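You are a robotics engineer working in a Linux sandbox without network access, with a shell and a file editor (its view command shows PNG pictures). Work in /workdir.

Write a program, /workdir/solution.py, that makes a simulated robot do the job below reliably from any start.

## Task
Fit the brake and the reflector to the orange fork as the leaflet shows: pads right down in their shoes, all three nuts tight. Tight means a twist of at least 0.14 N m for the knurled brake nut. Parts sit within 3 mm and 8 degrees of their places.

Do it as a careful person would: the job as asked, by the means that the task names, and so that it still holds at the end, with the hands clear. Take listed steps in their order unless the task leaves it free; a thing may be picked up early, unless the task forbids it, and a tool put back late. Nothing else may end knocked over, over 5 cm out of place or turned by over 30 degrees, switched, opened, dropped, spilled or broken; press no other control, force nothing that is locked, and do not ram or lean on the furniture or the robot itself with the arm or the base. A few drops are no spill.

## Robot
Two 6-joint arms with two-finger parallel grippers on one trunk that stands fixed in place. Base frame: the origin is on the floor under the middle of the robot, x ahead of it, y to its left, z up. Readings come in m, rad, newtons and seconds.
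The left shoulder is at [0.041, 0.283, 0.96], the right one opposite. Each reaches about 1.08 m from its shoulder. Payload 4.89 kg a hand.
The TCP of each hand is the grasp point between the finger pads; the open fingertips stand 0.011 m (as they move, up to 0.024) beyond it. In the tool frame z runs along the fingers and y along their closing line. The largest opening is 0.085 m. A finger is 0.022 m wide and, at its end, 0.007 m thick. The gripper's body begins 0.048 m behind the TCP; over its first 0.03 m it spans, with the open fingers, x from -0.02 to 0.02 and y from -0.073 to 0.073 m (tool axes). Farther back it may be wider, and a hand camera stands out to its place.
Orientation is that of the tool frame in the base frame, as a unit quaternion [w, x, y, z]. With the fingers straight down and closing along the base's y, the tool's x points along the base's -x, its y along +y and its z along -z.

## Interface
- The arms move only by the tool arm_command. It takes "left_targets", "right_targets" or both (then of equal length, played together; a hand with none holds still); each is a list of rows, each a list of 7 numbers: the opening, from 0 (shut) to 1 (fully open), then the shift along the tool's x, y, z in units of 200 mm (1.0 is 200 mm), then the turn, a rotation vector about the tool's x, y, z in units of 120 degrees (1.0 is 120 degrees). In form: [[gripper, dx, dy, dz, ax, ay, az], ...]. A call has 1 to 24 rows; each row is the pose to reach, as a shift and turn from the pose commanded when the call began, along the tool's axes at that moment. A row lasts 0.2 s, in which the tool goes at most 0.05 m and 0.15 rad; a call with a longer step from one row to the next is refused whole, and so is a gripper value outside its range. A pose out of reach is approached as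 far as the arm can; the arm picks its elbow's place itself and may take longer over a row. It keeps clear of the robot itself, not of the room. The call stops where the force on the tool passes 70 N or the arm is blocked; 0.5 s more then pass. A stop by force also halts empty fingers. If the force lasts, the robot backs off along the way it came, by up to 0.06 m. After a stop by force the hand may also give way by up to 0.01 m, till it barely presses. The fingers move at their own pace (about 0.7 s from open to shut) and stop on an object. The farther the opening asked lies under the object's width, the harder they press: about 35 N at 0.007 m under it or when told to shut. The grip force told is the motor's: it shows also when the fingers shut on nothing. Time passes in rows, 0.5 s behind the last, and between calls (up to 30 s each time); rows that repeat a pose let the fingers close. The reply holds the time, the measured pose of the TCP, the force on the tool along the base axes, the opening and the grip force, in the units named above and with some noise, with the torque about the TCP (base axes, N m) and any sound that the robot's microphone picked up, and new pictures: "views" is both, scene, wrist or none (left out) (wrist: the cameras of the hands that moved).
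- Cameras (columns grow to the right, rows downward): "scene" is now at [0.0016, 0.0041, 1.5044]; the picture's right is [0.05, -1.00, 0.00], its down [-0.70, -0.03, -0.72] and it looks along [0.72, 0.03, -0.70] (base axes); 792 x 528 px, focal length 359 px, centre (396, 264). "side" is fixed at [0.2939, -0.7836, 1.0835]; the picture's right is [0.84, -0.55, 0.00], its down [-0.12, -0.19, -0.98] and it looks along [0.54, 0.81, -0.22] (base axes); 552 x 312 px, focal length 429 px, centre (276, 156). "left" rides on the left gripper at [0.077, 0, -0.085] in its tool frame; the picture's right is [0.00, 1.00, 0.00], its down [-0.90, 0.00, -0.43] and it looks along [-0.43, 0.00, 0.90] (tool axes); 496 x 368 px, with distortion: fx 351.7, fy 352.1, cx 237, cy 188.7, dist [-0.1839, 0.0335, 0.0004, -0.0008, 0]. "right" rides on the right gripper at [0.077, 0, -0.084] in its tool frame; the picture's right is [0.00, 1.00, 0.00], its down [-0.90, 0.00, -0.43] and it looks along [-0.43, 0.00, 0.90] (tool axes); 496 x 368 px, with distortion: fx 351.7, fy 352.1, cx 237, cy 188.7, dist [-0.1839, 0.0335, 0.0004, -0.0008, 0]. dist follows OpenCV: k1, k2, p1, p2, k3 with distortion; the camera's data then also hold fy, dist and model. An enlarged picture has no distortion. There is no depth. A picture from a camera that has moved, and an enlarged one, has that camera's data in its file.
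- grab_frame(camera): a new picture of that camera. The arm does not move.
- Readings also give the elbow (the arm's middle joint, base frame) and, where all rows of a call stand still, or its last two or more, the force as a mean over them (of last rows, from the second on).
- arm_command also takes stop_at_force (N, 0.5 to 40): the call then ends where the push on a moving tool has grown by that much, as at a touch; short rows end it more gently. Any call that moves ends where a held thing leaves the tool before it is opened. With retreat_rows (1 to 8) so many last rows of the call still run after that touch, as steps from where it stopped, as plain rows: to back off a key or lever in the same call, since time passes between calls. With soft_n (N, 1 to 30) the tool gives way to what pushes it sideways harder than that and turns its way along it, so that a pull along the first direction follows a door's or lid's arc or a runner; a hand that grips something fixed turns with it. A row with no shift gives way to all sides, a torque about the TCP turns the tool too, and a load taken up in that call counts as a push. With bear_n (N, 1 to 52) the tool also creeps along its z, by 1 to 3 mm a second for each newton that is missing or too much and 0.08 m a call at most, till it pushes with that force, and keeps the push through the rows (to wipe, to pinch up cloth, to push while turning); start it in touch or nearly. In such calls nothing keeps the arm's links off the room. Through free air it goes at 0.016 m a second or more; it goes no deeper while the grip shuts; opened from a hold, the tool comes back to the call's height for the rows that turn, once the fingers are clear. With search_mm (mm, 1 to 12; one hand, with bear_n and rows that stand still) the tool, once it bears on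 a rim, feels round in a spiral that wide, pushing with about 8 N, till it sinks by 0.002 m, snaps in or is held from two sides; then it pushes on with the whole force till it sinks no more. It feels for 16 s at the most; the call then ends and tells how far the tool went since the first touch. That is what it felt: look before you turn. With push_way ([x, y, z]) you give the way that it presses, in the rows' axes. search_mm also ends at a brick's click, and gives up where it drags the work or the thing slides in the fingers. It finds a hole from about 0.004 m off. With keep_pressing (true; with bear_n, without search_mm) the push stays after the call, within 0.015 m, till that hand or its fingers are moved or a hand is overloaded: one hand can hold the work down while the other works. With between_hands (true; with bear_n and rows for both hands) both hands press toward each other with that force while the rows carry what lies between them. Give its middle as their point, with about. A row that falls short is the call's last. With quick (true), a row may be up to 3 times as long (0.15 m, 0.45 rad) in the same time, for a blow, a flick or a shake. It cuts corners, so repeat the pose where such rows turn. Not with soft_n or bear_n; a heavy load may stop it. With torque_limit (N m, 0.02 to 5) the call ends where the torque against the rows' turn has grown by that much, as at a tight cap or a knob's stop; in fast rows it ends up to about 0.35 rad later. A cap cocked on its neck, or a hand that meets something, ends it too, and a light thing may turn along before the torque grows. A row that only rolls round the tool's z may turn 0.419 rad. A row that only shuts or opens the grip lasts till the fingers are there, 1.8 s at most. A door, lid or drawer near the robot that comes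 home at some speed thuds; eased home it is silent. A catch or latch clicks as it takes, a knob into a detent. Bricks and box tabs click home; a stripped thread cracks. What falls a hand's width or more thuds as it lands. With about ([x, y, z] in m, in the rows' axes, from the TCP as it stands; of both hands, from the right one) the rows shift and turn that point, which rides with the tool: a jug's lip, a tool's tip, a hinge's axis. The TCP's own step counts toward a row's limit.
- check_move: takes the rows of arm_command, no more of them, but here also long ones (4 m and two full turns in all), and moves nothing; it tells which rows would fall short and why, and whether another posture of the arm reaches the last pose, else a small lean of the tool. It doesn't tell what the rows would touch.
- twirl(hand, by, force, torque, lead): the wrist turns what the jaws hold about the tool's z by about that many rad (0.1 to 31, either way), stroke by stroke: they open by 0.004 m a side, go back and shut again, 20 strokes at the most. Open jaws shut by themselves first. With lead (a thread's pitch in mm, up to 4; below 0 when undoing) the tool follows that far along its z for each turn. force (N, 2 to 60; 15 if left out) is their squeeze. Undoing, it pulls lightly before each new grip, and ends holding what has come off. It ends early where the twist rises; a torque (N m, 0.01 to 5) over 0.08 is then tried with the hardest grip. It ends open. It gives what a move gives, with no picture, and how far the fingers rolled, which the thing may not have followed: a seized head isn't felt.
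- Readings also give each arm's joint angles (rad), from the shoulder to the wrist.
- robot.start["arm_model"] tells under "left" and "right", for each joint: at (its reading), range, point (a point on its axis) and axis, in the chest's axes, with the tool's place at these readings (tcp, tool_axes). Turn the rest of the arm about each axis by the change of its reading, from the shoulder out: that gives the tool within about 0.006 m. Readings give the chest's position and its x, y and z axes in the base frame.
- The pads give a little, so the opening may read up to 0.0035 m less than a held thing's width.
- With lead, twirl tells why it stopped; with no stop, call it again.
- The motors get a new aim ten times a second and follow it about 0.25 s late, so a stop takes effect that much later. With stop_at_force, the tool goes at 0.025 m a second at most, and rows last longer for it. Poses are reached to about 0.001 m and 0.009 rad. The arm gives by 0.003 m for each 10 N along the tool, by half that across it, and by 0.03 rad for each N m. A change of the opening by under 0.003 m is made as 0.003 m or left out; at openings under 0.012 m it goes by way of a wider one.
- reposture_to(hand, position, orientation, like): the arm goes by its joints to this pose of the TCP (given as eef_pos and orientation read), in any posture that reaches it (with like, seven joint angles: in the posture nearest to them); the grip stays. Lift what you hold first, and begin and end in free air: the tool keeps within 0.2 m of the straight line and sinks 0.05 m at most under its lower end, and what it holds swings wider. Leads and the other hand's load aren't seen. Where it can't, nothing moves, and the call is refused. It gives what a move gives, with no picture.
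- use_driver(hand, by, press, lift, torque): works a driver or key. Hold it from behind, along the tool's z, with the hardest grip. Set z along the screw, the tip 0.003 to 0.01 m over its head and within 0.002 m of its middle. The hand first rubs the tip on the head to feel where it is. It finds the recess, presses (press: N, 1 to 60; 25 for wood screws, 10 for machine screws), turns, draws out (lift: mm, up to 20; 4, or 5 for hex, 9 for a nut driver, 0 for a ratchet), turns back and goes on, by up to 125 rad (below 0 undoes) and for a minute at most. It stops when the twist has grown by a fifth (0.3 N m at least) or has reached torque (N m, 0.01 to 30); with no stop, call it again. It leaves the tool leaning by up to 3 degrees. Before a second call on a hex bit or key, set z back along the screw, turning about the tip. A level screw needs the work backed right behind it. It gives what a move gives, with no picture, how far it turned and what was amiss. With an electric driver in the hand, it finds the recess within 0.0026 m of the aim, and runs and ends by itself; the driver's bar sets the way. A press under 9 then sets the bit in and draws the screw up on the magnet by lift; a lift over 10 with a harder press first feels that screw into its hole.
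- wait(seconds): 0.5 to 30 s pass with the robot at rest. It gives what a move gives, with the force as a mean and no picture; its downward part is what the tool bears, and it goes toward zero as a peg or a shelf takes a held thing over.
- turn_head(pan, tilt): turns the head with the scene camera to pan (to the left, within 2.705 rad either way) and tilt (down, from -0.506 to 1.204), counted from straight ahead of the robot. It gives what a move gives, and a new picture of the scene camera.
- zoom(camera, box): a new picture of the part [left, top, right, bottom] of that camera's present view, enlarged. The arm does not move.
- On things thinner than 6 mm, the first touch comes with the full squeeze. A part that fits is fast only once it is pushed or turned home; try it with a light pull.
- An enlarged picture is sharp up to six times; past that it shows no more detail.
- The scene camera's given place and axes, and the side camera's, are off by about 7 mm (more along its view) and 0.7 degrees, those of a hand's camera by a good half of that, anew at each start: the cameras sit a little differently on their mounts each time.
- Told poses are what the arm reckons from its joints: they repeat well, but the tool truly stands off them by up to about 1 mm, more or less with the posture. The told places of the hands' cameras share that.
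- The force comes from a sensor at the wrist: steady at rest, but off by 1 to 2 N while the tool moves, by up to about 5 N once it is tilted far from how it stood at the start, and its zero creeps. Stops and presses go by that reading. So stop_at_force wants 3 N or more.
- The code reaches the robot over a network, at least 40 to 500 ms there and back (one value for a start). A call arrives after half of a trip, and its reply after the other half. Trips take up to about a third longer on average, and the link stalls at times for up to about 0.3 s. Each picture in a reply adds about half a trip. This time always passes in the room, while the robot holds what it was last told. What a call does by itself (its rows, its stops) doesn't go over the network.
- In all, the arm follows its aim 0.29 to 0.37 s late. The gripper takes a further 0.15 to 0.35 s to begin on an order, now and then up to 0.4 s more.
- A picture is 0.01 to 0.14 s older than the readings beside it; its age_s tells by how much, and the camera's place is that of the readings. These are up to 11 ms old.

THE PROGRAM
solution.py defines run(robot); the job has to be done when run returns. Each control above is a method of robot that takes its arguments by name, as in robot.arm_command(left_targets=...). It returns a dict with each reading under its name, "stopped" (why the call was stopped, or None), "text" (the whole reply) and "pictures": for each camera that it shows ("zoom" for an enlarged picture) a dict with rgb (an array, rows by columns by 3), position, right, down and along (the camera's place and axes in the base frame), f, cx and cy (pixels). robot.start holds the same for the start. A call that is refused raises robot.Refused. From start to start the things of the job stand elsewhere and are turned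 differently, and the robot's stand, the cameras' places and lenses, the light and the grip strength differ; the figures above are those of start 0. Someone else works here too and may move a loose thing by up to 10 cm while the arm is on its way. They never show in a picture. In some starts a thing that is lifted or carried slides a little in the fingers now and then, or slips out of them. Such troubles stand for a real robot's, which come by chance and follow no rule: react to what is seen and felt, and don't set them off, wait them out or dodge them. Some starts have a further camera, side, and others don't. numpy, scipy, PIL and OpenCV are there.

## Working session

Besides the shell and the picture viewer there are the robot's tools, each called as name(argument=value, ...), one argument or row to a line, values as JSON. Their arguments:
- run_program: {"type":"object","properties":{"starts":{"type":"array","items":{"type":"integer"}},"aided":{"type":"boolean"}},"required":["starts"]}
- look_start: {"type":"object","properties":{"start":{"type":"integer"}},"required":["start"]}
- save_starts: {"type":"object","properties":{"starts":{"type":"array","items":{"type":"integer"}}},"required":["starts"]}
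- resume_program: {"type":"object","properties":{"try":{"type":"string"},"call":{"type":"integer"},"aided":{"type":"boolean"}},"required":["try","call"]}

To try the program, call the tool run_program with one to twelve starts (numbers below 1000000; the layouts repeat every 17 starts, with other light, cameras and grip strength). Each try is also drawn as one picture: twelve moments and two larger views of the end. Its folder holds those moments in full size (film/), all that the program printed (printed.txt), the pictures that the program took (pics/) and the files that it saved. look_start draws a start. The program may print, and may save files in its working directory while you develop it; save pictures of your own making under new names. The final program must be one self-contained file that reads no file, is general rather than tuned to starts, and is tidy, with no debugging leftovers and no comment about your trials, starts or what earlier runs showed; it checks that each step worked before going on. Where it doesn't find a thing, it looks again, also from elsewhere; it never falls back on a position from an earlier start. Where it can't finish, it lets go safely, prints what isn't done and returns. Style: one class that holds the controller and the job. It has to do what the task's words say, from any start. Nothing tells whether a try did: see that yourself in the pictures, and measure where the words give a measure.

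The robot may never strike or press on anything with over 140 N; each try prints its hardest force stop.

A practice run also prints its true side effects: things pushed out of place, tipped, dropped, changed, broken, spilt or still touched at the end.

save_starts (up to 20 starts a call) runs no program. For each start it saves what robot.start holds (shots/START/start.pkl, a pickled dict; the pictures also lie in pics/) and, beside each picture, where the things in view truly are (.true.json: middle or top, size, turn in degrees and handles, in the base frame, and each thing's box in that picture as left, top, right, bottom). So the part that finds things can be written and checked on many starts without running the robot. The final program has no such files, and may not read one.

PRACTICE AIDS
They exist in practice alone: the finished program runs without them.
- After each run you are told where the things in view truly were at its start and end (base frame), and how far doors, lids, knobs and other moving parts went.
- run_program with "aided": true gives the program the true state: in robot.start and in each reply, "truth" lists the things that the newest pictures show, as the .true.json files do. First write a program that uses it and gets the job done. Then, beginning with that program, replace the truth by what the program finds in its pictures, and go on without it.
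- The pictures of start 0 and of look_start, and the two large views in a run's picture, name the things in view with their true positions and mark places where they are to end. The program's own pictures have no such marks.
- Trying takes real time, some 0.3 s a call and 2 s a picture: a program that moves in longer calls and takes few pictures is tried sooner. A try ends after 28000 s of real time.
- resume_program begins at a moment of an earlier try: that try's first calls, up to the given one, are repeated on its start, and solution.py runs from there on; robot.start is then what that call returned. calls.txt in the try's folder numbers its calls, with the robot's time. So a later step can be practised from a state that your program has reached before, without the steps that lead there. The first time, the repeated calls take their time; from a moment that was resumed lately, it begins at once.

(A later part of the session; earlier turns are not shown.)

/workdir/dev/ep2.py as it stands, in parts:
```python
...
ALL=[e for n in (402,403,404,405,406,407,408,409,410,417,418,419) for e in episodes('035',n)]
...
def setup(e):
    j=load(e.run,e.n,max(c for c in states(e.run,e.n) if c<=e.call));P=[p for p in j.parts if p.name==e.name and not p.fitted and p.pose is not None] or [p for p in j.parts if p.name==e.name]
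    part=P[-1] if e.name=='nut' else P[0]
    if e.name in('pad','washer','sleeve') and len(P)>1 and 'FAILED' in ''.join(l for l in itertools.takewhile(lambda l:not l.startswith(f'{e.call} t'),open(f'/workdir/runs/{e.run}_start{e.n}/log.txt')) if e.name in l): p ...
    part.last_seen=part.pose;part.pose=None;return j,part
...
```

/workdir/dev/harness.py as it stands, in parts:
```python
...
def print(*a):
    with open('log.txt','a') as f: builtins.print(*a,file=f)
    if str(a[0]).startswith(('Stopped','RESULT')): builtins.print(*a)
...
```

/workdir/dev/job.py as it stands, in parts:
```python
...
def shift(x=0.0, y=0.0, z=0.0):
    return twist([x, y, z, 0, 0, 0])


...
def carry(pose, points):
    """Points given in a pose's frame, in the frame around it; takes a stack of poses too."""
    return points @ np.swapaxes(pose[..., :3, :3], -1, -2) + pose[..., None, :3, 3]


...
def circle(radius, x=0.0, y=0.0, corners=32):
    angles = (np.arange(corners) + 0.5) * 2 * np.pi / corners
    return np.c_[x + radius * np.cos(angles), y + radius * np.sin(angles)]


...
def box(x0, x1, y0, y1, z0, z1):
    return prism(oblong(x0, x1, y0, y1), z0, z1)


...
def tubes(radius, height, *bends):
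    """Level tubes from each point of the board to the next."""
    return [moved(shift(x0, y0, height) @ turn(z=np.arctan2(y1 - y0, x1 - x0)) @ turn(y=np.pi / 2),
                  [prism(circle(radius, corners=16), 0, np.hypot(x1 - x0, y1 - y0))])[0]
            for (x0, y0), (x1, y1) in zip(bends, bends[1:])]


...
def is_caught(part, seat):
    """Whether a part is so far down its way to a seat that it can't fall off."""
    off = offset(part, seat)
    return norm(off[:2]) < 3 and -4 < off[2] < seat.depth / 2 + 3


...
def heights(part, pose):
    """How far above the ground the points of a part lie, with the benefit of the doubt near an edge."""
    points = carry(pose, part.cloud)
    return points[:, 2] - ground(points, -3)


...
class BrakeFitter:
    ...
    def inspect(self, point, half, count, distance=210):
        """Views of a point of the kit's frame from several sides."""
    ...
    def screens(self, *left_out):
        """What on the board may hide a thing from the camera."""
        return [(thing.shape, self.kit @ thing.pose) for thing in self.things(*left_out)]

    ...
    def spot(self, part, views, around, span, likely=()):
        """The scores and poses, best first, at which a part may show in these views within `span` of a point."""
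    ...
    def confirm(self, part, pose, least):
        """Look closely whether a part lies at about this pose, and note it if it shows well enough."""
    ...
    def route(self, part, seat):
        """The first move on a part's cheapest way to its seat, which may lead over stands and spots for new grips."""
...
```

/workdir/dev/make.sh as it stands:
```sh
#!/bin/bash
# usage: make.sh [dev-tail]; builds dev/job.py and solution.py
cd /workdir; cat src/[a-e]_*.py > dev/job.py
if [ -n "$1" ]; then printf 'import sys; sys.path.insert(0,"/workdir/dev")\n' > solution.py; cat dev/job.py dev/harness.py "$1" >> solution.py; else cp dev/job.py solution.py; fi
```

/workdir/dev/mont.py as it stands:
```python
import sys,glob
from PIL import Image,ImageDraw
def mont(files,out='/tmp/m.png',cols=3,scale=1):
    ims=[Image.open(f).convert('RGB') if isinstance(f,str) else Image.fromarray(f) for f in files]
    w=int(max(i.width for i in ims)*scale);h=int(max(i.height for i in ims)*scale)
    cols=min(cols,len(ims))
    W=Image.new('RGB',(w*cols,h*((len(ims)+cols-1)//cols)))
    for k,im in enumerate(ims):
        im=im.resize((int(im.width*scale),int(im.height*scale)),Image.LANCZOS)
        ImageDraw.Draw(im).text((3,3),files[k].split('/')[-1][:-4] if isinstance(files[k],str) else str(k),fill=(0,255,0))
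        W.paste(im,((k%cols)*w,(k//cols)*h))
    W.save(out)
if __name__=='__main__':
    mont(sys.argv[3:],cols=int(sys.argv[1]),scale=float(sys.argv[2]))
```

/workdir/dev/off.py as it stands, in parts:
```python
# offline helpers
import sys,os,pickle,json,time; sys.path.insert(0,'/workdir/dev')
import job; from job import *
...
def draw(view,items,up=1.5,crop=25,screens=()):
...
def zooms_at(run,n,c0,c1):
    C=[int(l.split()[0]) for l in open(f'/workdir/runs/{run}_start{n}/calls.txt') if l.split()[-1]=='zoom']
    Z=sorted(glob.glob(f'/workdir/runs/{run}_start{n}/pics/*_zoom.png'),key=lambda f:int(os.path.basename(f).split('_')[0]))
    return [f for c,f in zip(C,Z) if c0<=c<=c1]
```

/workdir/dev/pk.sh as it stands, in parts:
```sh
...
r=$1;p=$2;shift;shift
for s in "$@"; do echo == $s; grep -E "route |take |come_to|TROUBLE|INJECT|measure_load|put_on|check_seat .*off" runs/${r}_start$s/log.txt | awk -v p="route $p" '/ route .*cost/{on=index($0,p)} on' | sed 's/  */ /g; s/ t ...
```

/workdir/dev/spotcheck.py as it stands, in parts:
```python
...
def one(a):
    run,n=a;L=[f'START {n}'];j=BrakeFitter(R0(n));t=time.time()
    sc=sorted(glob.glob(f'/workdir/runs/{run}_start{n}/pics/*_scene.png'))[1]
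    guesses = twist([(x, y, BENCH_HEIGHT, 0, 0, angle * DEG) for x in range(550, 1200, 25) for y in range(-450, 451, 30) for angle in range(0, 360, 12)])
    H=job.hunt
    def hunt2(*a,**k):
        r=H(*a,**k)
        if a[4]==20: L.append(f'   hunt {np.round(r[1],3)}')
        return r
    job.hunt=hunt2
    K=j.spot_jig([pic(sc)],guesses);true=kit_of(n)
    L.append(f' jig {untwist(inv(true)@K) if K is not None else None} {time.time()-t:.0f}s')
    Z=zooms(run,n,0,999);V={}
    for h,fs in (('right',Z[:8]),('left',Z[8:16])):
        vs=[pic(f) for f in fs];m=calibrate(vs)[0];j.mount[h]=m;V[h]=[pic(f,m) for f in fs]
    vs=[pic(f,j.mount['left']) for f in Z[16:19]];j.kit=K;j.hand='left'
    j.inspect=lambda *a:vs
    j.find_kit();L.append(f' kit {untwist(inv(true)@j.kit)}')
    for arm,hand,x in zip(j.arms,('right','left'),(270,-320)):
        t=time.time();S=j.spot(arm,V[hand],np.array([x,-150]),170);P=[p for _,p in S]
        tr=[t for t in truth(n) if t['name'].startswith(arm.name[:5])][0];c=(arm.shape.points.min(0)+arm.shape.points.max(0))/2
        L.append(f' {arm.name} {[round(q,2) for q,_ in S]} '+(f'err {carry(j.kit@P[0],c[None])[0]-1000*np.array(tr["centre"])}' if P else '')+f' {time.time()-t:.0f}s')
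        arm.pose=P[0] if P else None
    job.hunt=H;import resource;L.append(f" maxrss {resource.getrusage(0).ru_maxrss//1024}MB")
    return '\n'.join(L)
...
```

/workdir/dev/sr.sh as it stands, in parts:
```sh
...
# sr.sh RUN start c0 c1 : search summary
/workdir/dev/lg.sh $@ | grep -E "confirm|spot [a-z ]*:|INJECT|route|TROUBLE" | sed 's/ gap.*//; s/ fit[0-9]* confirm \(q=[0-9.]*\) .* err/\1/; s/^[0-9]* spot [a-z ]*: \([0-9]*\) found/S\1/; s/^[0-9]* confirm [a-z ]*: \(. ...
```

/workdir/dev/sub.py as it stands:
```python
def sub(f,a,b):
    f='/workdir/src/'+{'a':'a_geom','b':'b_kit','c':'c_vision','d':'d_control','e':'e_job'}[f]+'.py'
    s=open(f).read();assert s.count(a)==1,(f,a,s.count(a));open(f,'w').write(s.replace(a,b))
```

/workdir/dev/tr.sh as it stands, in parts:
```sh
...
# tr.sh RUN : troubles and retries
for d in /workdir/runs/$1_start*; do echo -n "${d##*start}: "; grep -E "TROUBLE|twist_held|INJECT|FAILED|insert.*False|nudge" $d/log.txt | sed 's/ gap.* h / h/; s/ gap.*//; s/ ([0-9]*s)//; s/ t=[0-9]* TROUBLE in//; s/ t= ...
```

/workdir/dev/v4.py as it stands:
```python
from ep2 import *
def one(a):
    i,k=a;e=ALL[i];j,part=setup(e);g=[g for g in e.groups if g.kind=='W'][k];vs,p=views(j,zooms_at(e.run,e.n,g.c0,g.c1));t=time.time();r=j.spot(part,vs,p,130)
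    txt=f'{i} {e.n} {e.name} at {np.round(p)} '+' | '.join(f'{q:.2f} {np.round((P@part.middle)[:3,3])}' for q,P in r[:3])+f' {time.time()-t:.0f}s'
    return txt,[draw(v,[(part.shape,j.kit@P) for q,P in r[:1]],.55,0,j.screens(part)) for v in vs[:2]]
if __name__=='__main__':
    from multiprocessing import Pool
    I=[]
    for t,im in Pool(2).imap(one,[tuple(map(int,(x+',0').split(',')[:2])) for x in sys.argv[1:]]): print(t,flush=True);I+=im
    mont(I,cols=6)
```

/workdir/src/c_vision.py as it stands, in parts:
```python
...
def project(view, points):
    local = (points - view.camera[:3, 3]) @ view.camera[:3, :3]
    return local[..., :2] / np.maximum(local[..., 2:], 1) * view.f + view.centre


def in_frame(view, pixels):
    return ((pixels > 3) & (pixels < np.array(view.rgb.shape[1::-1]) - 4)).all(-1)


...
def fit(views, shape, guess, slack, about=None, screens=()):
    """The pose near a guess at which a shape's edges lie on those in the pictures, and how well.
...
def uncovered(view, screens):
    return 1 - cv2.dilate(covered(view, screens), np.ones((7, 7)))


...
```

View /tmp/m.png

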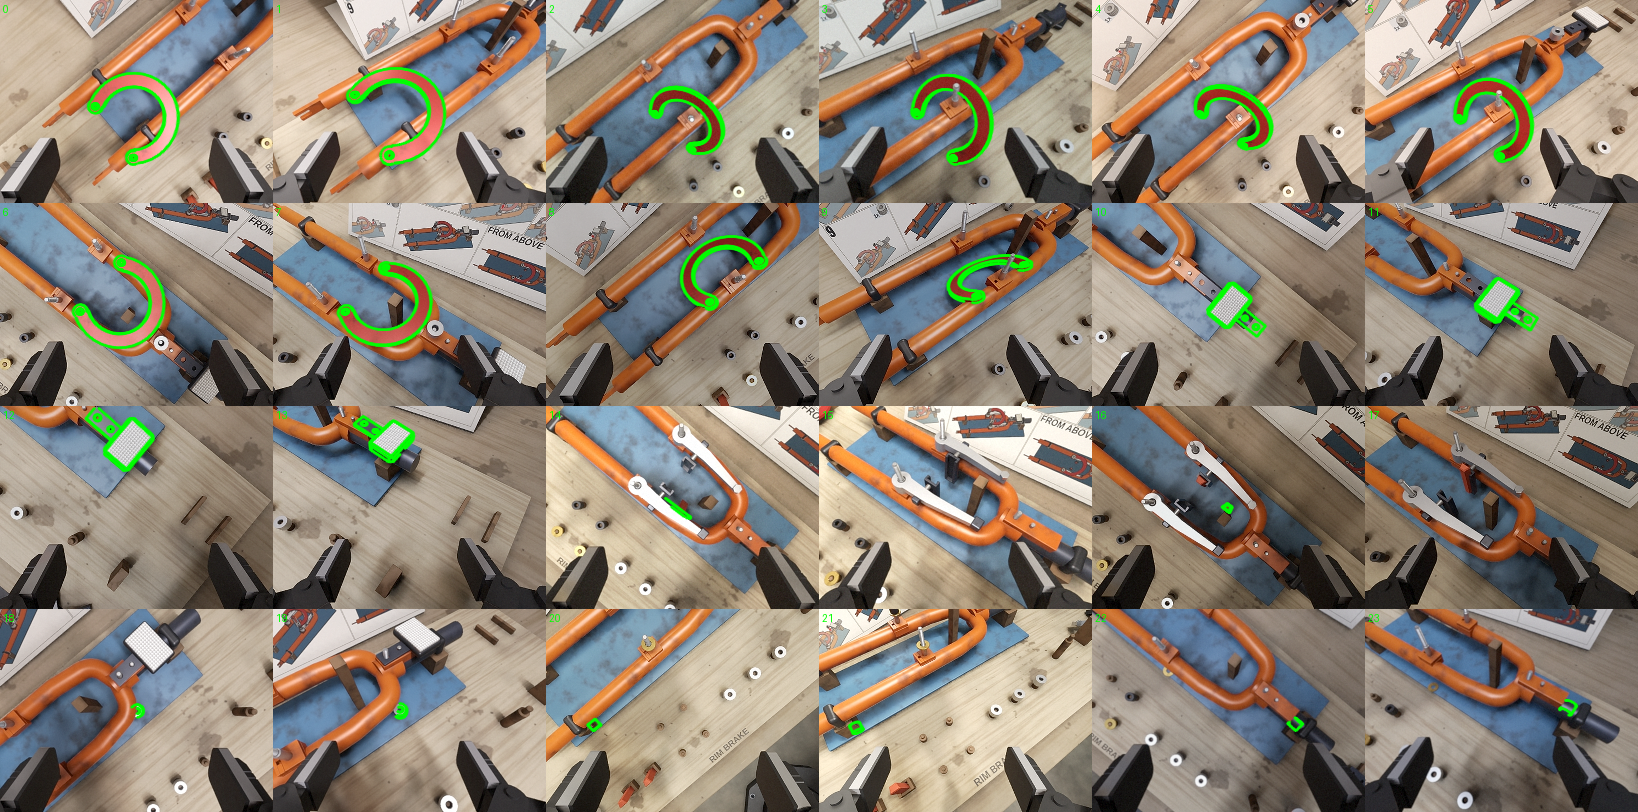

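```bash
cd /workdir/dev && cat > e6.py <<'E'
from sub import sub
sub('e','''    def confirm(self, part, pose, least):
        """Look closely whether a part lies at about this pose, and note it if it shows well enough."""
        middle = (pose @ part.middle)[:3, 3]
        views = self.inspect(middle, part.size + 18, 4, 170)
        for score, pose in self.spot(part, views, middle, 12, [pose]):
            if score > least:
                part.pose = shift(z=-min(heights(part, pose).min(), 0)) @ pose
                return True
        return False
''','''    def confirm(self, part, seat, pose, least):
        """Look closely whether a part lies at about this pose, and note it if it shows well and can be got at."""
        middle = (pose @ part.middle)[:3, 3]
        views = self.inspect(middle, part.size + 18, 4, 170)
        for score, pose in self.spot(part, views, middle, 12, [pose])[:1]:
            part.pose = shift(z=-min(heights(part, pose).min(), 0)) @ pose
            if score > least and (is_caught(part, seat) or self.route(part, seat) is not None):
                return True
        part.pose = None
        return False
''')
sub('e','self.confirm(part, pose, least)','self.confirm(part, seat, pose, least)')
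sub('e','is nowhere to be seen','is nowhere to be seen and gripped')
E
python e6.py && ./make.sh dev/z2.py && cat > v5.py <<'E'
from ep2 import *
I=[]
for i,ks in ((49,(0,1)),(19,(0,1))):
    e=ALL[i];j,part=setup(e)
    for k in ks:
        g=e.groups[k];vs,p=views(j,zooms_at(e.run,e.n,g.c0,g.c1))
        I+=[draw(v,[(j.fixtures[1].shape,j.kit),(j.fork.shape,j.kit)],1.1,0,j.screens(part)) for v in (vs[1:3] if k==0 else vs[1:2])]
mont(I,cols=3)
E
python v5.py; grep -v "measure_loose" ../runs/035_start404/log.txt | sed -n '/^357 /,/^425 /p' | cut -c1-220
```

```text
357 t=708 TROUBLE in line_up: the nut is not where it should be
  fit217 find_kit q=0.62 [-8.3  2.4  0.5  0.   0.   0.5] 
  fit218 find_kit q=0.60 [-0.1  0.  -0.5  0.  -0.   0. ] 
367 t=729 find_kit :  gap 85.3 F [-0.1 -0.2  1.3] (15s)
367 t=729 recover :  gap 85.3 F [-0.1 -0.2  1.3] (17s)
373 t=739 spot nut: 1 found gap 85.3 F [-0.1  0.   1.2] (4s)
381 t=753 spot nut: 1 found gap 85.3 F [-0.2 -0.3  2.1] (3s)
381 t=753 confirm nut: True gap 85.3 F [-0.2 -0.3  2.1] (17s)
381 t=753 search nut:  gap 85.3 F [-0.2 -0.3  2.1] (30s)
381 t=753 route nut: cost 1.01 right w18 seat fork g[ 0. -6. 10.] [lean 15 az 31 camz 0.3 spare 132][lean 15 az -22 camz 0.3 spare 70] (6s)
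  fit249 come_to q=0.55 [-0.1  0.1  0.1 -0.   0.1 -0.1] err [-0.8  0.9  0.1] tilt 0/0
  fit250 come_to q=0.09 [-0.2 -0.2  0.   0.  -0.   0. ] err [-0.6  0.7  0.1] tilt 0/0
  STOP call 390: stopped in row 3 (right hand): the held thing left the tool; the commanded pose is now the measured one
390 t=774 TROUBLE in take: stopped in row 3 (right hand): the held thing left the tool; the commanded pose is now the measured one
  fit251 find_kit q=0.62 [-8.5  1.8  0.6 -0.  -0.   0.7] 
  fit252 find_kit q=0.57 [-0.2  0.2 -0.4 -0.  -0.  -0.1] 
398 t=785 find_kit :  gap 85.3 F [ 0.  -0.3  1.9] (13s)
398 t=785 recover :  gap 85.3 F [ 0.  -0.3  1.9] (21s)
398 t=785 route nut: cost 1.67 right w18 seat fork g[ 0.  2. 12.] [lean 45 az 46 camz 0.7 spare 205][lean 45 az 61 camz 0.7 spare 153] (8s)
  fit253 come_to q=0.70 [-0.3  0.5 -0.7  0.   0.1 -0.1] err [ 0.3  1.  -0.5] tilt 0/0
  fit254 come_to q=0.67 [ 0.1  0.  -0.   0.  -0.  -0. ] err [ 0.3  1.1 -0.5] tilt 0/0
  STOP call 408: stopped in row 3 (right hand): the force on the tool passed its limit at 75 N (the readings are from after the
408 t=807 TROUBLE in take: stopped in row 3 (right hand): the force on the tool passed its limit at 75 N (the readings are from after the stop); the commanded pose is now the measured one
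  fit255 find_kit q=0.63 [-7.9  1.9 -0.1  0.  -0.   0.4] 
  fit256 find_kit q=0.59 [-0.1  0.  -0.5  0.  -0.  -0.1] 
416 t=818 find_kit :  gap 85.3 F [-0.7 -0.6  1. ] (10s)
416 t=818 recover :  gap 85.3 F [-0.7 -0.6  1. ] (13s)
416 t=818 route nut: cost 3.16 right w18 seat fork g[ 0. -9. 12.] [lean 15 az 31 camz 0.3 spare 133][lean 15 az -22 camz 0.3 spare 71] (12s)
  fit257 come_to q=0.57 [ 0.2 -0.2  1.1 -0.   0.1 -0.2] err [0.1 1.4 0. ] tilt 0/0
  fit258 come_to q=0.12 [-0.  -0.1  0.   0.  -0.  -0. ] err [0.2 1.4 0. ] tilt 0/0
  STOP call 425: stopped in row 3 (right hand): the force on the tool changed by as much as was asked; the commanded pose now l
425 t=843 TROUBLE in take: the fingers met something beside the nut
```

View /tmp/m.png

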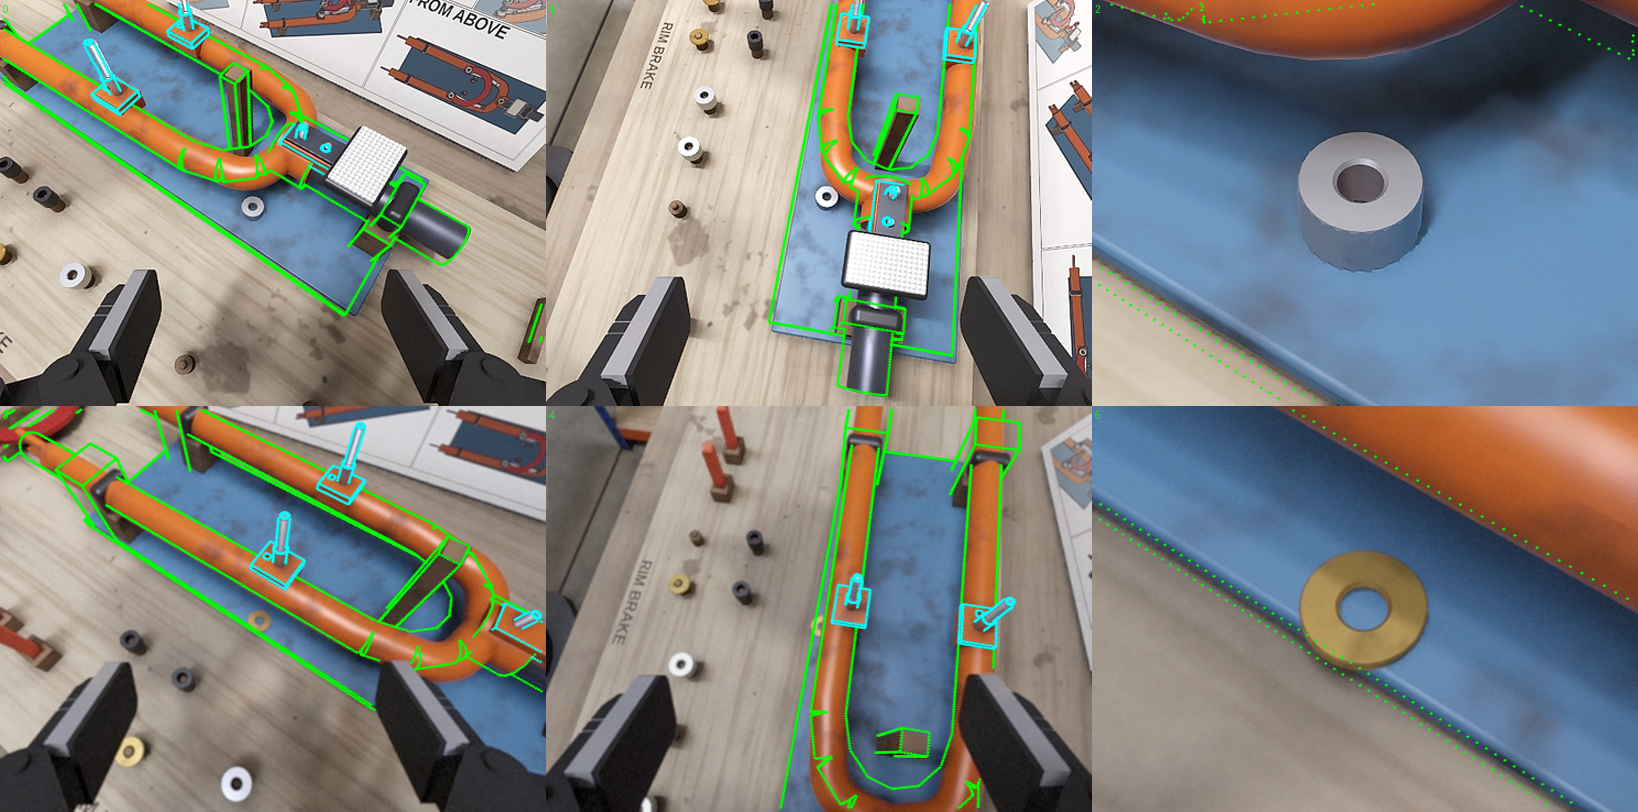

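```bash
cd /workdir/dev && cat > v6.py <<'E'
from ep2 import *
from scipy.optimize import minimize
V=[]
for i,ks in ((49,(0,)),(19,(0,)),(53,(0,4)),(112,(0,1,2)),(146,(0,1)),(151,(0,)),(188,(0,)),(103,(0,))):
    e=ALL[i];j,part=setup(e)
    for k in ks:
        g=[g for g in e.groups if g.kind=='W'][k];vs,p=views(j,zooms_at(e.run,e.n,g.c0,g.c1))
        K,q=fit(vs,j.fork.shape,j.kit,np.array([1.5,1.5,1.5,0,0,.005]),screens=j.screens(j.fork,part))
        print(i,k,np.round(p),round(q,2),np.round((inv(j.kit)@K)[:3,3],1))
        for v in vs: v.K=K if q>.45 else j.kit;V.append(v)
pickle.dump(V,open('/tmp/V.pkl','wb'))
def top(v,z,x0=-290,x1=290,y0=-90,y1=90,s=2.8):
    X,Y=np.meshgrid(np.arange(x0,x1,1/s),np.arange(y1,y0,-1/s));uv=project(v,carry(v.K,np.stack([X,Y,0*X+z],-1).reshape(-1,3))).reshape(*X.shape,2).astype('f4')
    ok=in_frame(v,uv)&(cv2.remap(uncovered(v,v.screens),uv,None,0)>0)
    return np.where(ok[...,None],cv2.remap(v.rgb,uv,None,cv2.INTER_LINEAR),np.nan).astype('f4')
I=[]
for z in (48,6):
    im=(255*(np.nan_to_num(np.nanmedian([top(v,z) for v in V],0))/255)**.75).astype('u1')
    for x in range(-280,281,20):
        for y in range(-80,81,20): cv2.circle(im,(int((x+290)*2.8),int((90-y)*2.8)),2 if x%100==0 or y==0 else 1,(0,255,0),-1)
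    I.append(im)
mont(I,cols=1)
E
python v6.py 2>&1 | grep -v Warn
```

```text
  im=(255*(np.nan_to_num(np.nanmedian([top(v,z) for v in V],0))/255)**.75).astype('u1')
49 0 [141. -45.  52.] 0.62 [0.7 1.6 0.1]
19 0 [  2. -63.  47.] 0.55 [-0.1 -0.1 -0.3]
53 0 [-132.   -1.   39.] 0.24 [-3.   1.2 -1.5]
53 4 [-274.   92.   12.] 0.0 [0. 0. 0.]
112 0 [  6. -28.  52.] 0.58 [ 0.2  0.2 -0.1]
112 1 [ 97. -52.  -1.] 0.57 [-0.   0.  -0.3]
112 2 [-83. -53.   0.] 0.61 [ 0.3  0.3 -0.2]
146 0 [220.   2.  47.] 0.56 [-0.9  0.3 -0.2]
146 1 [275. -48.  23.] 0.48 [-0.7  0.3  0.4]
151 0 [86. 19. 48.] 0.59 [1.  0.3 0.5]
188 0 [153.  27.  48.] 0.59 [ 0.2 -0.5  0.2]
103 0 [194.  13.  49.] 0.61 [-1.1  0.4 -0.8]
```

View /tmp/m.png

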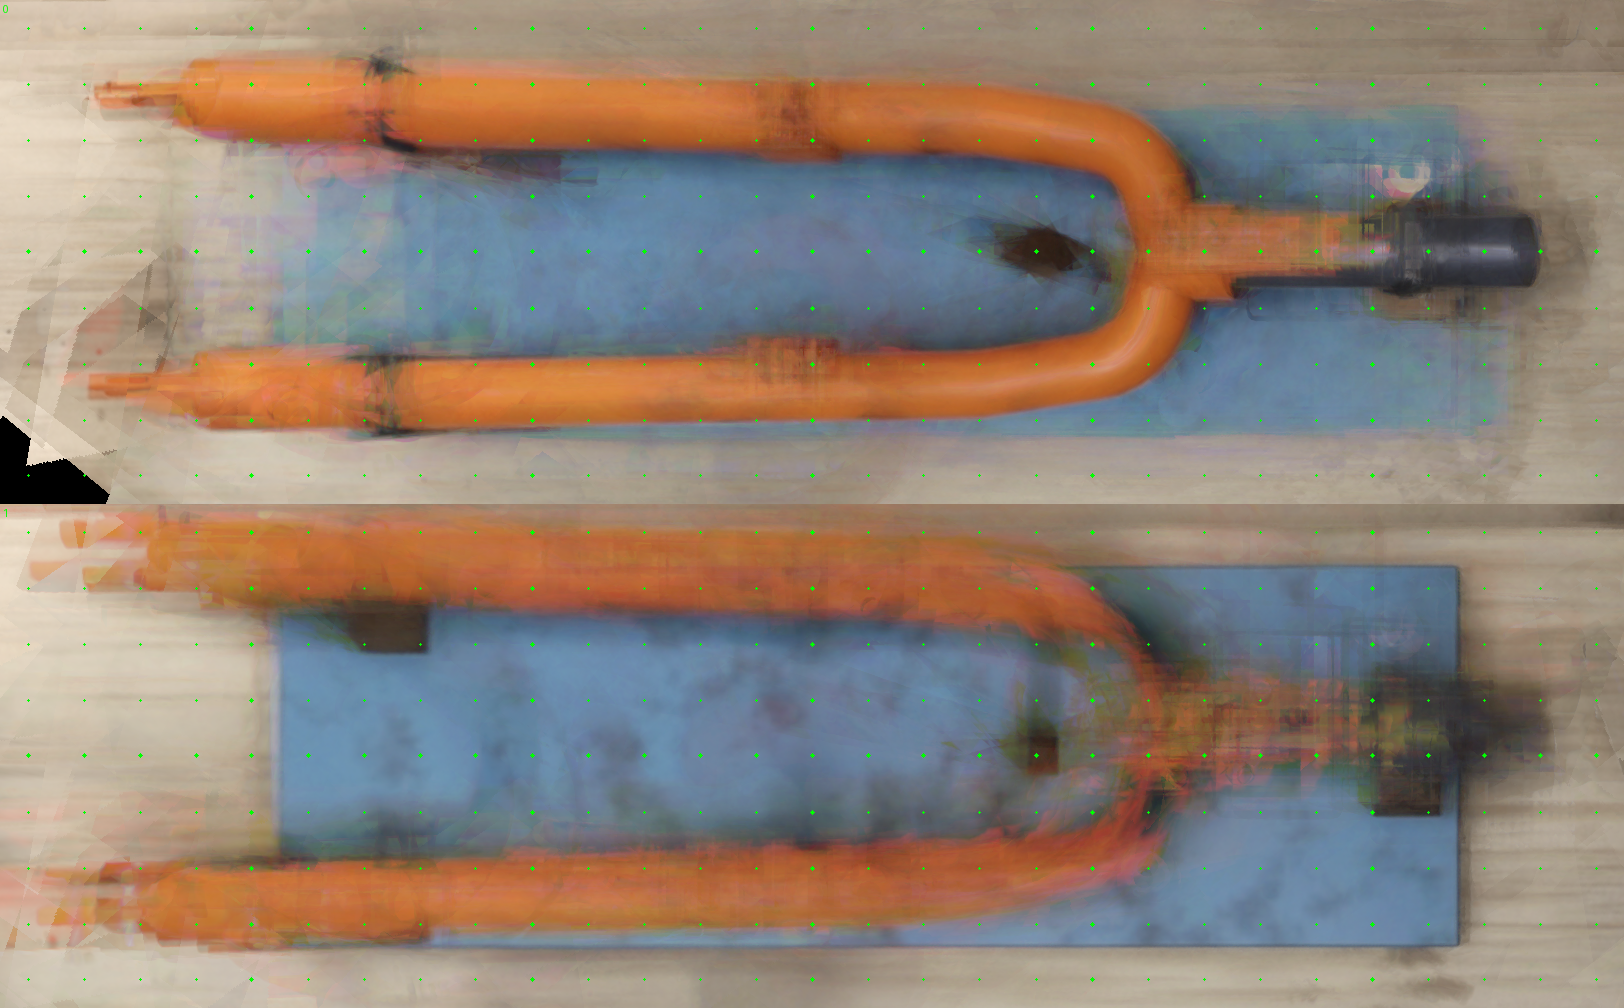

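```bash
cd /workdir/dev && cat > e7.py <<'E'
from sub import sub
sub('b','[(-240, 52), (70, 46), (95, 39), (113, 22), (119, 0)]','[(-220, 52), (55, 47), (100, 41), (115, 34), (124, 20), (126, 0)]')
sub('b','box(-190, 225, -68, 68, 0, 6)','box(-190, 231, -68, 68, 0, 6)')
sub('b','(17, 0, 208, 68)','(20.5, 0, 210.5, 68)')
sub('b','''tubes(15, 48, (150, 0), (255, 0))''','''tubes(15, 48, (150, 0), (260, 0))''')
sub('b','''box(202, 222, -22, 22, 6, 46)]
       + [box(-178, -150, y - 17, y + 17, 6, 67) for y in (-51, 51)])''','''box(201, 225, -22, 22, 6, 46)]
       + [box(-165, -137, y - 16, y + 16, 6, 68) for y in (-51, 51)]
       + [box(-260, -220, y - 4, y + 4, 34, 66) for y in (-52, 52)])''')
E
python e7.py && ./make.sh dev/z2.py && python - <<'E'
s=open('/workdir/dev/spotcheck.py').read()
s=s.replace("(('right',Z[:8]),('left',Z[8:16]))","(('left',Z[:8]),('right',Z[11:19]))").replace("Z[16:19]","Z[8:11]")
open('/workdir/dev/spotcheck.py','w').write(s)
E
time python spotcheck.py 034 306 307 308 309 310 311 314 316 317 318 319 320 2>&1 | tr '\n' ' ' | sed 's/START/\n/g; s/  */ /g' | cut -c1-420
```

```text
 306 hunt [0.24 0.21] jig [-10.14 -20.43 1. 0. 0. -0. ] 0s hunt [0.16 0.13] kit [ 0.62 -0.37 -0.36 -0. 0. -0. ] clamp arm [np.float64(0.64)] err [-0.11 -0.93 1.39] 17s cradle arm [np.float64(0.65)] err [-0.17 0.2 0.94] 18s maxrss 264MB 
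 307 hunt [0.26 0.23] jig [12.74 3.55 1. 0. 0. 0.02] 0s hunt [0.15 0.12] kit [-0.37 -0.11 -0.4 -0. 0. -0. ] clamp arm [np.float64(0.47)] err [-0.07 0.57 -0.8 ] 16s cradle arm [np.float64(0.62)] err [-0.61 0.07 0.64] 17s maxrss 264MB 
 308 hunt [0.16 0.16] jig [ 58.34 -19.66 1. 0. 0. -0. ] 0s hunt [0.15 0.11] kit [-0.09 -0.03 -1.12 -0. 0. 0. ] clamp arm [np.float64(0.62)] err [ 1.72 -1.47 1.34] 16s cradle arm [np.float64(0.59)] err [-0.98 0.6 0.53] 17s maxrss 276MB 
 309 hunt [0.2 0.2] jig [ 9.09 -9.64 1. 0. 0. 0. ] 0s hunt [0.17 0.13] kit [ 0.01 -0.25 -0.89 -0. 0. 0. ] clamp arm [np.float64(0.62)] err [-1.12 0.32 0.62] 14s cradle arm [np.float64(0.6)] err [-0.68 -0.2 0.72] 17s maxrss 267MB 
 310 hunt [0.27 0.24] jig [ 14.88 -19.25 1. 0. 0. -0.02] 0s hunt [0.18 0.14] kit [-0.42 -0.01 -0.61 -0. -0. -0.01] clamp arm [np.float64(0.53)] err [0.13 0.11 1.58] 19s cradle arm [np.float64(0.53)] err [-0.02 -0.16 0.76] 18s maxrss 270MB 
 311 hunt [0.21 0.2 ] jig [ 1.11 -2.86 1. 0. 0. -0.01] 0s hunt [0.18 0.14] kit [-0.16 -0.02 -1.05 0. 0. 0. ] clamp arm [np.float64(0.48)] err [ 0.39 -0.92 -0.23] 17s cradle arm [np.float64(0.62)] err [-1.42 0.73 0.3 ] 18s maxrss 276MB 
 314 hunt [0.26 0.25] jig [15.94 0.67 1. 0. 0. -0.02] 0s hunt [0.17 0.12] kit [ 0.18 -0.34 -0.95 -0. 0. -0. ] clamp arm [np.float64(0.6)] err [-1.13 -0.11 0.35] 17s cradle arm [np.float64(0.66)] err [-1.79 -0.25 0.57] 19s maxrss 276MB 
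 316 hunt [0.28 0.23] jig [ 1.08 8.73 1. 0. 0. -0.01] 0s hunt [0.14 0.11] kit [ 0.47 -0.41 -1.3 -0. 0. -0. ] clamp arm [np.float64(0.62)] err [-0.35 -0.93 1.46] 19s cradle arm [np.float64(0.65)] err [-1.18 -0.44 0.9 ] 19s maxrss 270MB 
 317 hunt [0.26 0.25] jig [16.32 4.12 1. 0. 0. -0.01] 0s hunt [0.21 0.16] kit [ 0.61 0.3 -0.15 -0. 0. 0. ] clamp arm [np.float64(0.64)] err [-0.93 -0.04 0.33] 17s cradle arm [np.float64(0.64)] err [-0.15 -0.97 1.1 ] 18s maxrss 276MB 
 318 hunt [0.24 0.24] jig [20.29 -1.29 1. 0. 0. 0.01] 0s hunt [0.16 0.13] kit [ 0.29 0.03 -0.6 -0. 0. -0. ] clamp arm [np.float64(0.65)] err [-1.25 0.41 -0.41] 17s cradle arm [np.float64(0.64)] err [-1.19 0.09 0.56] 19s maxrss 271MB 
 319 hunt [0.26 0.23] jig [ 4.04 5.12 1. 0. 0. -0.01] 0s hunt [0.14 0.11] kit [-0.39 0.12 -1.02 0. -0. -0. ] clamp arm [np.float64(0.57)] err [-1.32 -0.11 0.85] 19s cradle arm [np.float64(0.66)] err [-0.71 1. 0.95] 19s maxrss 276MB 
 320 hunt [0.25 0.21] jig [ 6.71 -9.43 1. 0. 0. 0.03] 0s hunt [0.16 0.12] kit [-0.35 0.32 -1.48 0. 0. -0. ] clamp arm [np.float64(0.58)] err [-0.02 -1.03 1.04] 19s cradle arm [np.float64(0.66)] err [-1.48 1.06 -0.36] 19s maxrss 271MB 
real	3m55.998s
user	7m44.235s
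sys	0m1.292s
```

```bash
cd /workdir/dev && time python plancheck.py 0 11 12 5 > /tmp/new.txt; mkdir -p /tmp/old && cp off.py plancheck.py mont.py /tmp/old/ && cp ../solution_034.py /tmp/old/job.py && sed -i "s#sys.path.insert(0,'/workdir/dev')#pass#" /tmp/old/off.py && cd /tmp/old && time python plancheck.py 0 11 12 5 > /tmp/old.txt; diff <(sed 's/ [0-9]*s$//' /tmp/old.txt) <(sed 's/ [0-9]*s$//' /tmp/new.txt) | cut -c1-150; grep -c . /tmp/new.txt
```

```text
58c58
<   cradle arm  1.54 l w18 rest [l33 az-180 c-0.5 sp77][l22 az180 c0.4 sp44][ 30.  26. -15.]
---
>   cradle arm  1.58 l w18 rest [l26 az-175 c-0.4 sp103][l30 az180 c0.5 sp10][30. 24. -6.]
73
real	0m39.524s
user	1m14.294s
sys	0m0.372s

real	0m36.852s
user	1m9.759s
sys	0m0.456s
```

```bash
cd /workdir && for n in 403 406 409 418; do echo == $n; grep -v measure_loose runs/035_start$n/log.txt | grep -E "route washer: cost|take washer|bear_down|TROUBLE|INJECT|come_to|put_on" | awk '/ route /{on=/washer/} on' | sed 's/  */ /g; s/ t=[0-9]*//; s/ ([0-9]*s)$//; s/\[ /[/g; s/route washer: cost/@/; s/ spare [0-9-]*//g; s/ camz [0-9.-]*//g; s/lean //g; s/ seat//; s/fit[0-9]* come_to \(q=[0-9.]*\) .* err/\1/; s/TROUBLE in \([a-z_]*\).*/T-\1/; s/take washer: //; s/INJECT.*/INJ/; s/put_on.*/DONE/; s/tilt.*//; s/bear_down : False gap [0-9.]*/BD/' | awk '/^ ?q=/{if(!(n++%2))next} /@/{printf "\n";n=0} {printf "%s;", $0}' | grep "BD" | cut -c1-200; done
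```

```text
== 403
94 @ 4.84 right w18 fork g[-0. 6. 12.] [38 az 9][38 az 30]; q=0.82 [-0.6 0.9 0.6] ;106 BD F [0.9 1.5 4.2];107 gap 0.0 F [0.9 1.2 6.5];108 T-slide;
136 @ 5.42 right w18 fork g[-0. -4. 13.] [45 az -3][45 az -8]; q=0.82 [-0.6 0.3 0.8] ;152 BD F [0.6 1.5 3.8];153 gap 17.3 F [1.2 1.9 3.8];INJ;157 T-line_up;387 T-DONE; q=0.82 [-0.6 0.5 0.2] ;INJ;401 T
775 @ 4.82 right w18 fork g[-0. 6. 12.] [38 az 4][38 az 90]; q=0.80 [-0.6 0.1 0.8] ;788 BD F [0.5 2.7 3.9];789 gap 17.3 F [0. 1.9 4.2];INJ;793 T-line_up;
817 @ 5.06 left w18 fork g[-0. 8. 10.] [22 az -146][23 az -0]; q=0.86 [-1.2 -0.2 0.1] ;831 BD F [0.9 -0.8 2.8];832 gap 3.2 F [2.7 1.1 5.7];833 T-slide;
856 @ 4.89 left w18 fork g[-0. 9. 9.] [15 az 175][15 az 7]; q=0.84 [-1.8 0.6 0.2] ;868 BD F [-0.6 -0.6 4.5];869 gap 17.3 F [-0.3 -0.3 4.4];888 T-DONE;888 T-DONE;
== 406
89 @ 4.70 left w18 fork g[-0. 7. 11.] [30 az 138][30 az -60]; q=0.82 [1.1 0.1 -0.8] ;99 BD F [0.6 1.8 3.8];100 gap 17.2 F [0.7 0.4 3.9];INJ;104 T-line_up;
127 @ 5.17 left w18 fork g[-0. 2. 13.] [53 az 106][52 az -60]; q=0.81 [0.5 -0.5 -1. ] ;137 BD F [2.3 1.3 3.6];138 gap 17.2 F [0.9 1.9 6.3];156 DONE; q=0.85 [0.9 -0.6 -0. ] ;INJ;171 T-line_up; q=0.85 [
308 @ 4.86 left w18 fork g[-0. 6. 12.] [37 az 25][37 az -38]; q=0.81 [0.8 -0.7 -0.1] ;322 BD F [-0.2 -1.1 4.8];323 gap 17.2 F [-0.1 -2.5 5.3];INJ;327 T-line_up;
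350 @ 4.82 left w18 fork g[-0. 7. 11.] [30 az -34][30 az 60]; q=0.82 [0.7 -0.8 0.4] ;363 BD F [-1.3 -1.9 5.3];364 T-take;
372 @ 4.83 left w18 fork g[-0. 8. 10.] [23 az -79][23 az 60]; q=0.85 [0.2 -0.3 0.3] ;383 BD F [-1.3 -1.4 4.9];384 gap 17.2 F [-1.7 -0.9 5.5];386 T-line_up;
408 @ 2.91 left w18 fork g[-0. -9. 6.] [0 az 109][0 az 109]; q=0.83 [0.6 -0. -0.1] ;418 BD F [-1.1 -0.2 3.4];419 gap 0.0 F [-1.4 -0.6 6. ];420 T-slide;
443 @ 4.81 left w18 fork g[-0. 6. 12.] [37 az 0][37 az -68]; q=0.79 [0.1 -0.7 0.4] ;459 BD F [-0.5 -2.2 4. ];460 T-take;
470 @ 3.35 left w18 fork g[-0. -9. 6.] [0 az 121][0 az 104]; q=0.85 [1. -0.6 0.3] ;483 BD F [-1.1 -0.2 4.3];484 gap 0.0 F [-1.1 -0.2 8.1];485 T-slide;
508 @ 5.14 right w18 fork g[-0. -7. 11.] [30 az 54][30 az 60]; q=0.80 [0.5 0.6 0.1] ;521 BD F [0.1 0. 5. ];522 gap 0.0 F [-0.3 0.2 7.5];523 T-slide;
546 @ 5.31 left w18 fork g[-0. 6. 12.] [37 az -60][37 az -60]; q=0.81 [-0.2 -0.1 0.1] ;558 BD F [-1.9 -2.1 5. ];559 gap 0.0 F [-2.7 -0.3 8.4];560 T-slide;
582 @ 5.70 left w18 fork g[-0. -6. 12.] [38 az 37][37 az -68]; q=0.80 [0.9 -0.5 0. ] ;596 BD F [0.4 -0.9 4.2];597 T-take;607 T-DONE; q=0.84 [0.8 -0.2 0.5] ;INJ;621 T-line_up; q=0.79 [0.7 -0.1 -0.2] ;I
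== 409
87 @ 4.78 left w18 fork g[-0. 8. 10.] [23 az -145][23 az -75]; q=0.84 [0.4 0.1 0.2] ;98 BD F [-0.6 -1.3 3.1];99 gap 17.2 F [1.2 -1.1 3.5];INJ;103 T-line_up;
125 @ 4.56 left w18 fork g[-0. 6. 12.] [37 az -41][37 az 30]; q=0.81 [-0.2 0.7 -0. ] ;137 BD F [-1.2 1.5 5.3];138 gap 17.2 F [-0.5 1.5 6.4];156 DONE; q=0.85 [0.9 -0.1 -0.8] ;INJ;172 T-line_up; q=0.85 
331 @ 2.70 left w18 fork g[-0. 8. 7.] [8 az 106][8 az -165]; q=0.79 [-0.2 -0.9 0.1] ;341 BD F [-1. -0.2 3.5];342 gap 0.0 F [-1.5 -2.7 6.7];343 T-slide;
366 @ 2.61 left w18 fork g[-0. 8. 7.] [7 az 66][8 az -165]; q=0.81 [-0.2 -0.1 0.3] ;377 BD F [-0.6 -0.4 4.8];378 gap 17.2 F [-0.7 0.2 4.7];INJ;382 T-line_up;
406 @ 4.82 left w18 fork g[-0. -7. 11.] [30 az -84][30 az 67]; q=0.81 [-0.3 -0. 0.1] ;418 BD F [-1.9 1.3 6. ];419 gap 14.0 F [-2. 2. 9.5];437 T-check_seat;
461 @ 2.52 left w18 fork g[-0. -7. 8.] [15 az 117][15 az 82]; q=0.81 [0.5 -1.1 0.3] ;474 BD F [-0.6 -0.4 4.2];475 gap 0.0 F [0.4 -1.7 7. ];476 T-slide;
499 @ 2.78 left w18 fork g[-0. 9. 6.] [0 az 135][0 az 135]; q=0.84 [0.6 -0.8 0.2] ;511 BD F [-0.5 0.1 4.8];512 gap 17.2 F [-0.2 0. 4.8];529 DONE; q=0.42 [-18.1 -172.8 -72.3] ;542 T-slide; q=0.76 [0.3 
== 418
91 @ 3.42 left w18 fork g[0. -8. 7.] [7 az 23][7 az -22]; q=0.85 [0.6 0.4 0.5] ;103 BD F [-0.7 0.6 5. ];104 gap 17.2 F [-1.4 1. 5.4];INJ;108 T-line_up;
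131 @ 4.80 left w18 fork g[-0. -4. 13.] [45 az 25][45 az -67]; q=0.79 [0.4 -0.1 -1.1] ;142 BD F [-0.2 -0.4 3.7];143 gap 0.0 F [-1.8 -0.7 6.1];144 T-slide;
168 @ 5.08 right w18 fork g[-0. 4. 13.] [45 az -6][45 az 0]; q=0.80 [-0. 0. -0.8] ;181 BD F [-0.1 -0.5 2.6];182 gap 17.6 F [-0.1 0.1 3.4];189 T-line_up;398 T-DONE; q=0.86 [0.5 0.4 -0.4] ;INJ;412 T-lin
777 @ 2.71 left w18 fork g[-0. -8. 7.] [8 az 153][8 az 68]; q=0.80 [0.2 0.4 0.4] ;788 BD F [-0.2 0.6 3.7];789 gap 0.0 F [-0.5 -0.7 6.8];790 T-slide;
813 @ 2.72 left w18 fork g[-0. 8. 7.] [8 az 33][8 az 68]; q=0.85 [-0.1 0.3 0.6] ;824 BD F [-0.8 0.2 5.3];825 gap 0.0 F [-2.2 0.7 9. ];826 T-slide;
850 @ 2.74 left w18 fork g[-0. -8. 7.] [7 az -79][8 az 68]; q=0.83 [-0.4 0.1 0.2] ;860 BD F [-1. -0.8 5.3];861 gap 0.0 F [-0.5 0.8 9.1];862 T-slide;870 T-DONE;870 T-DONE;
```

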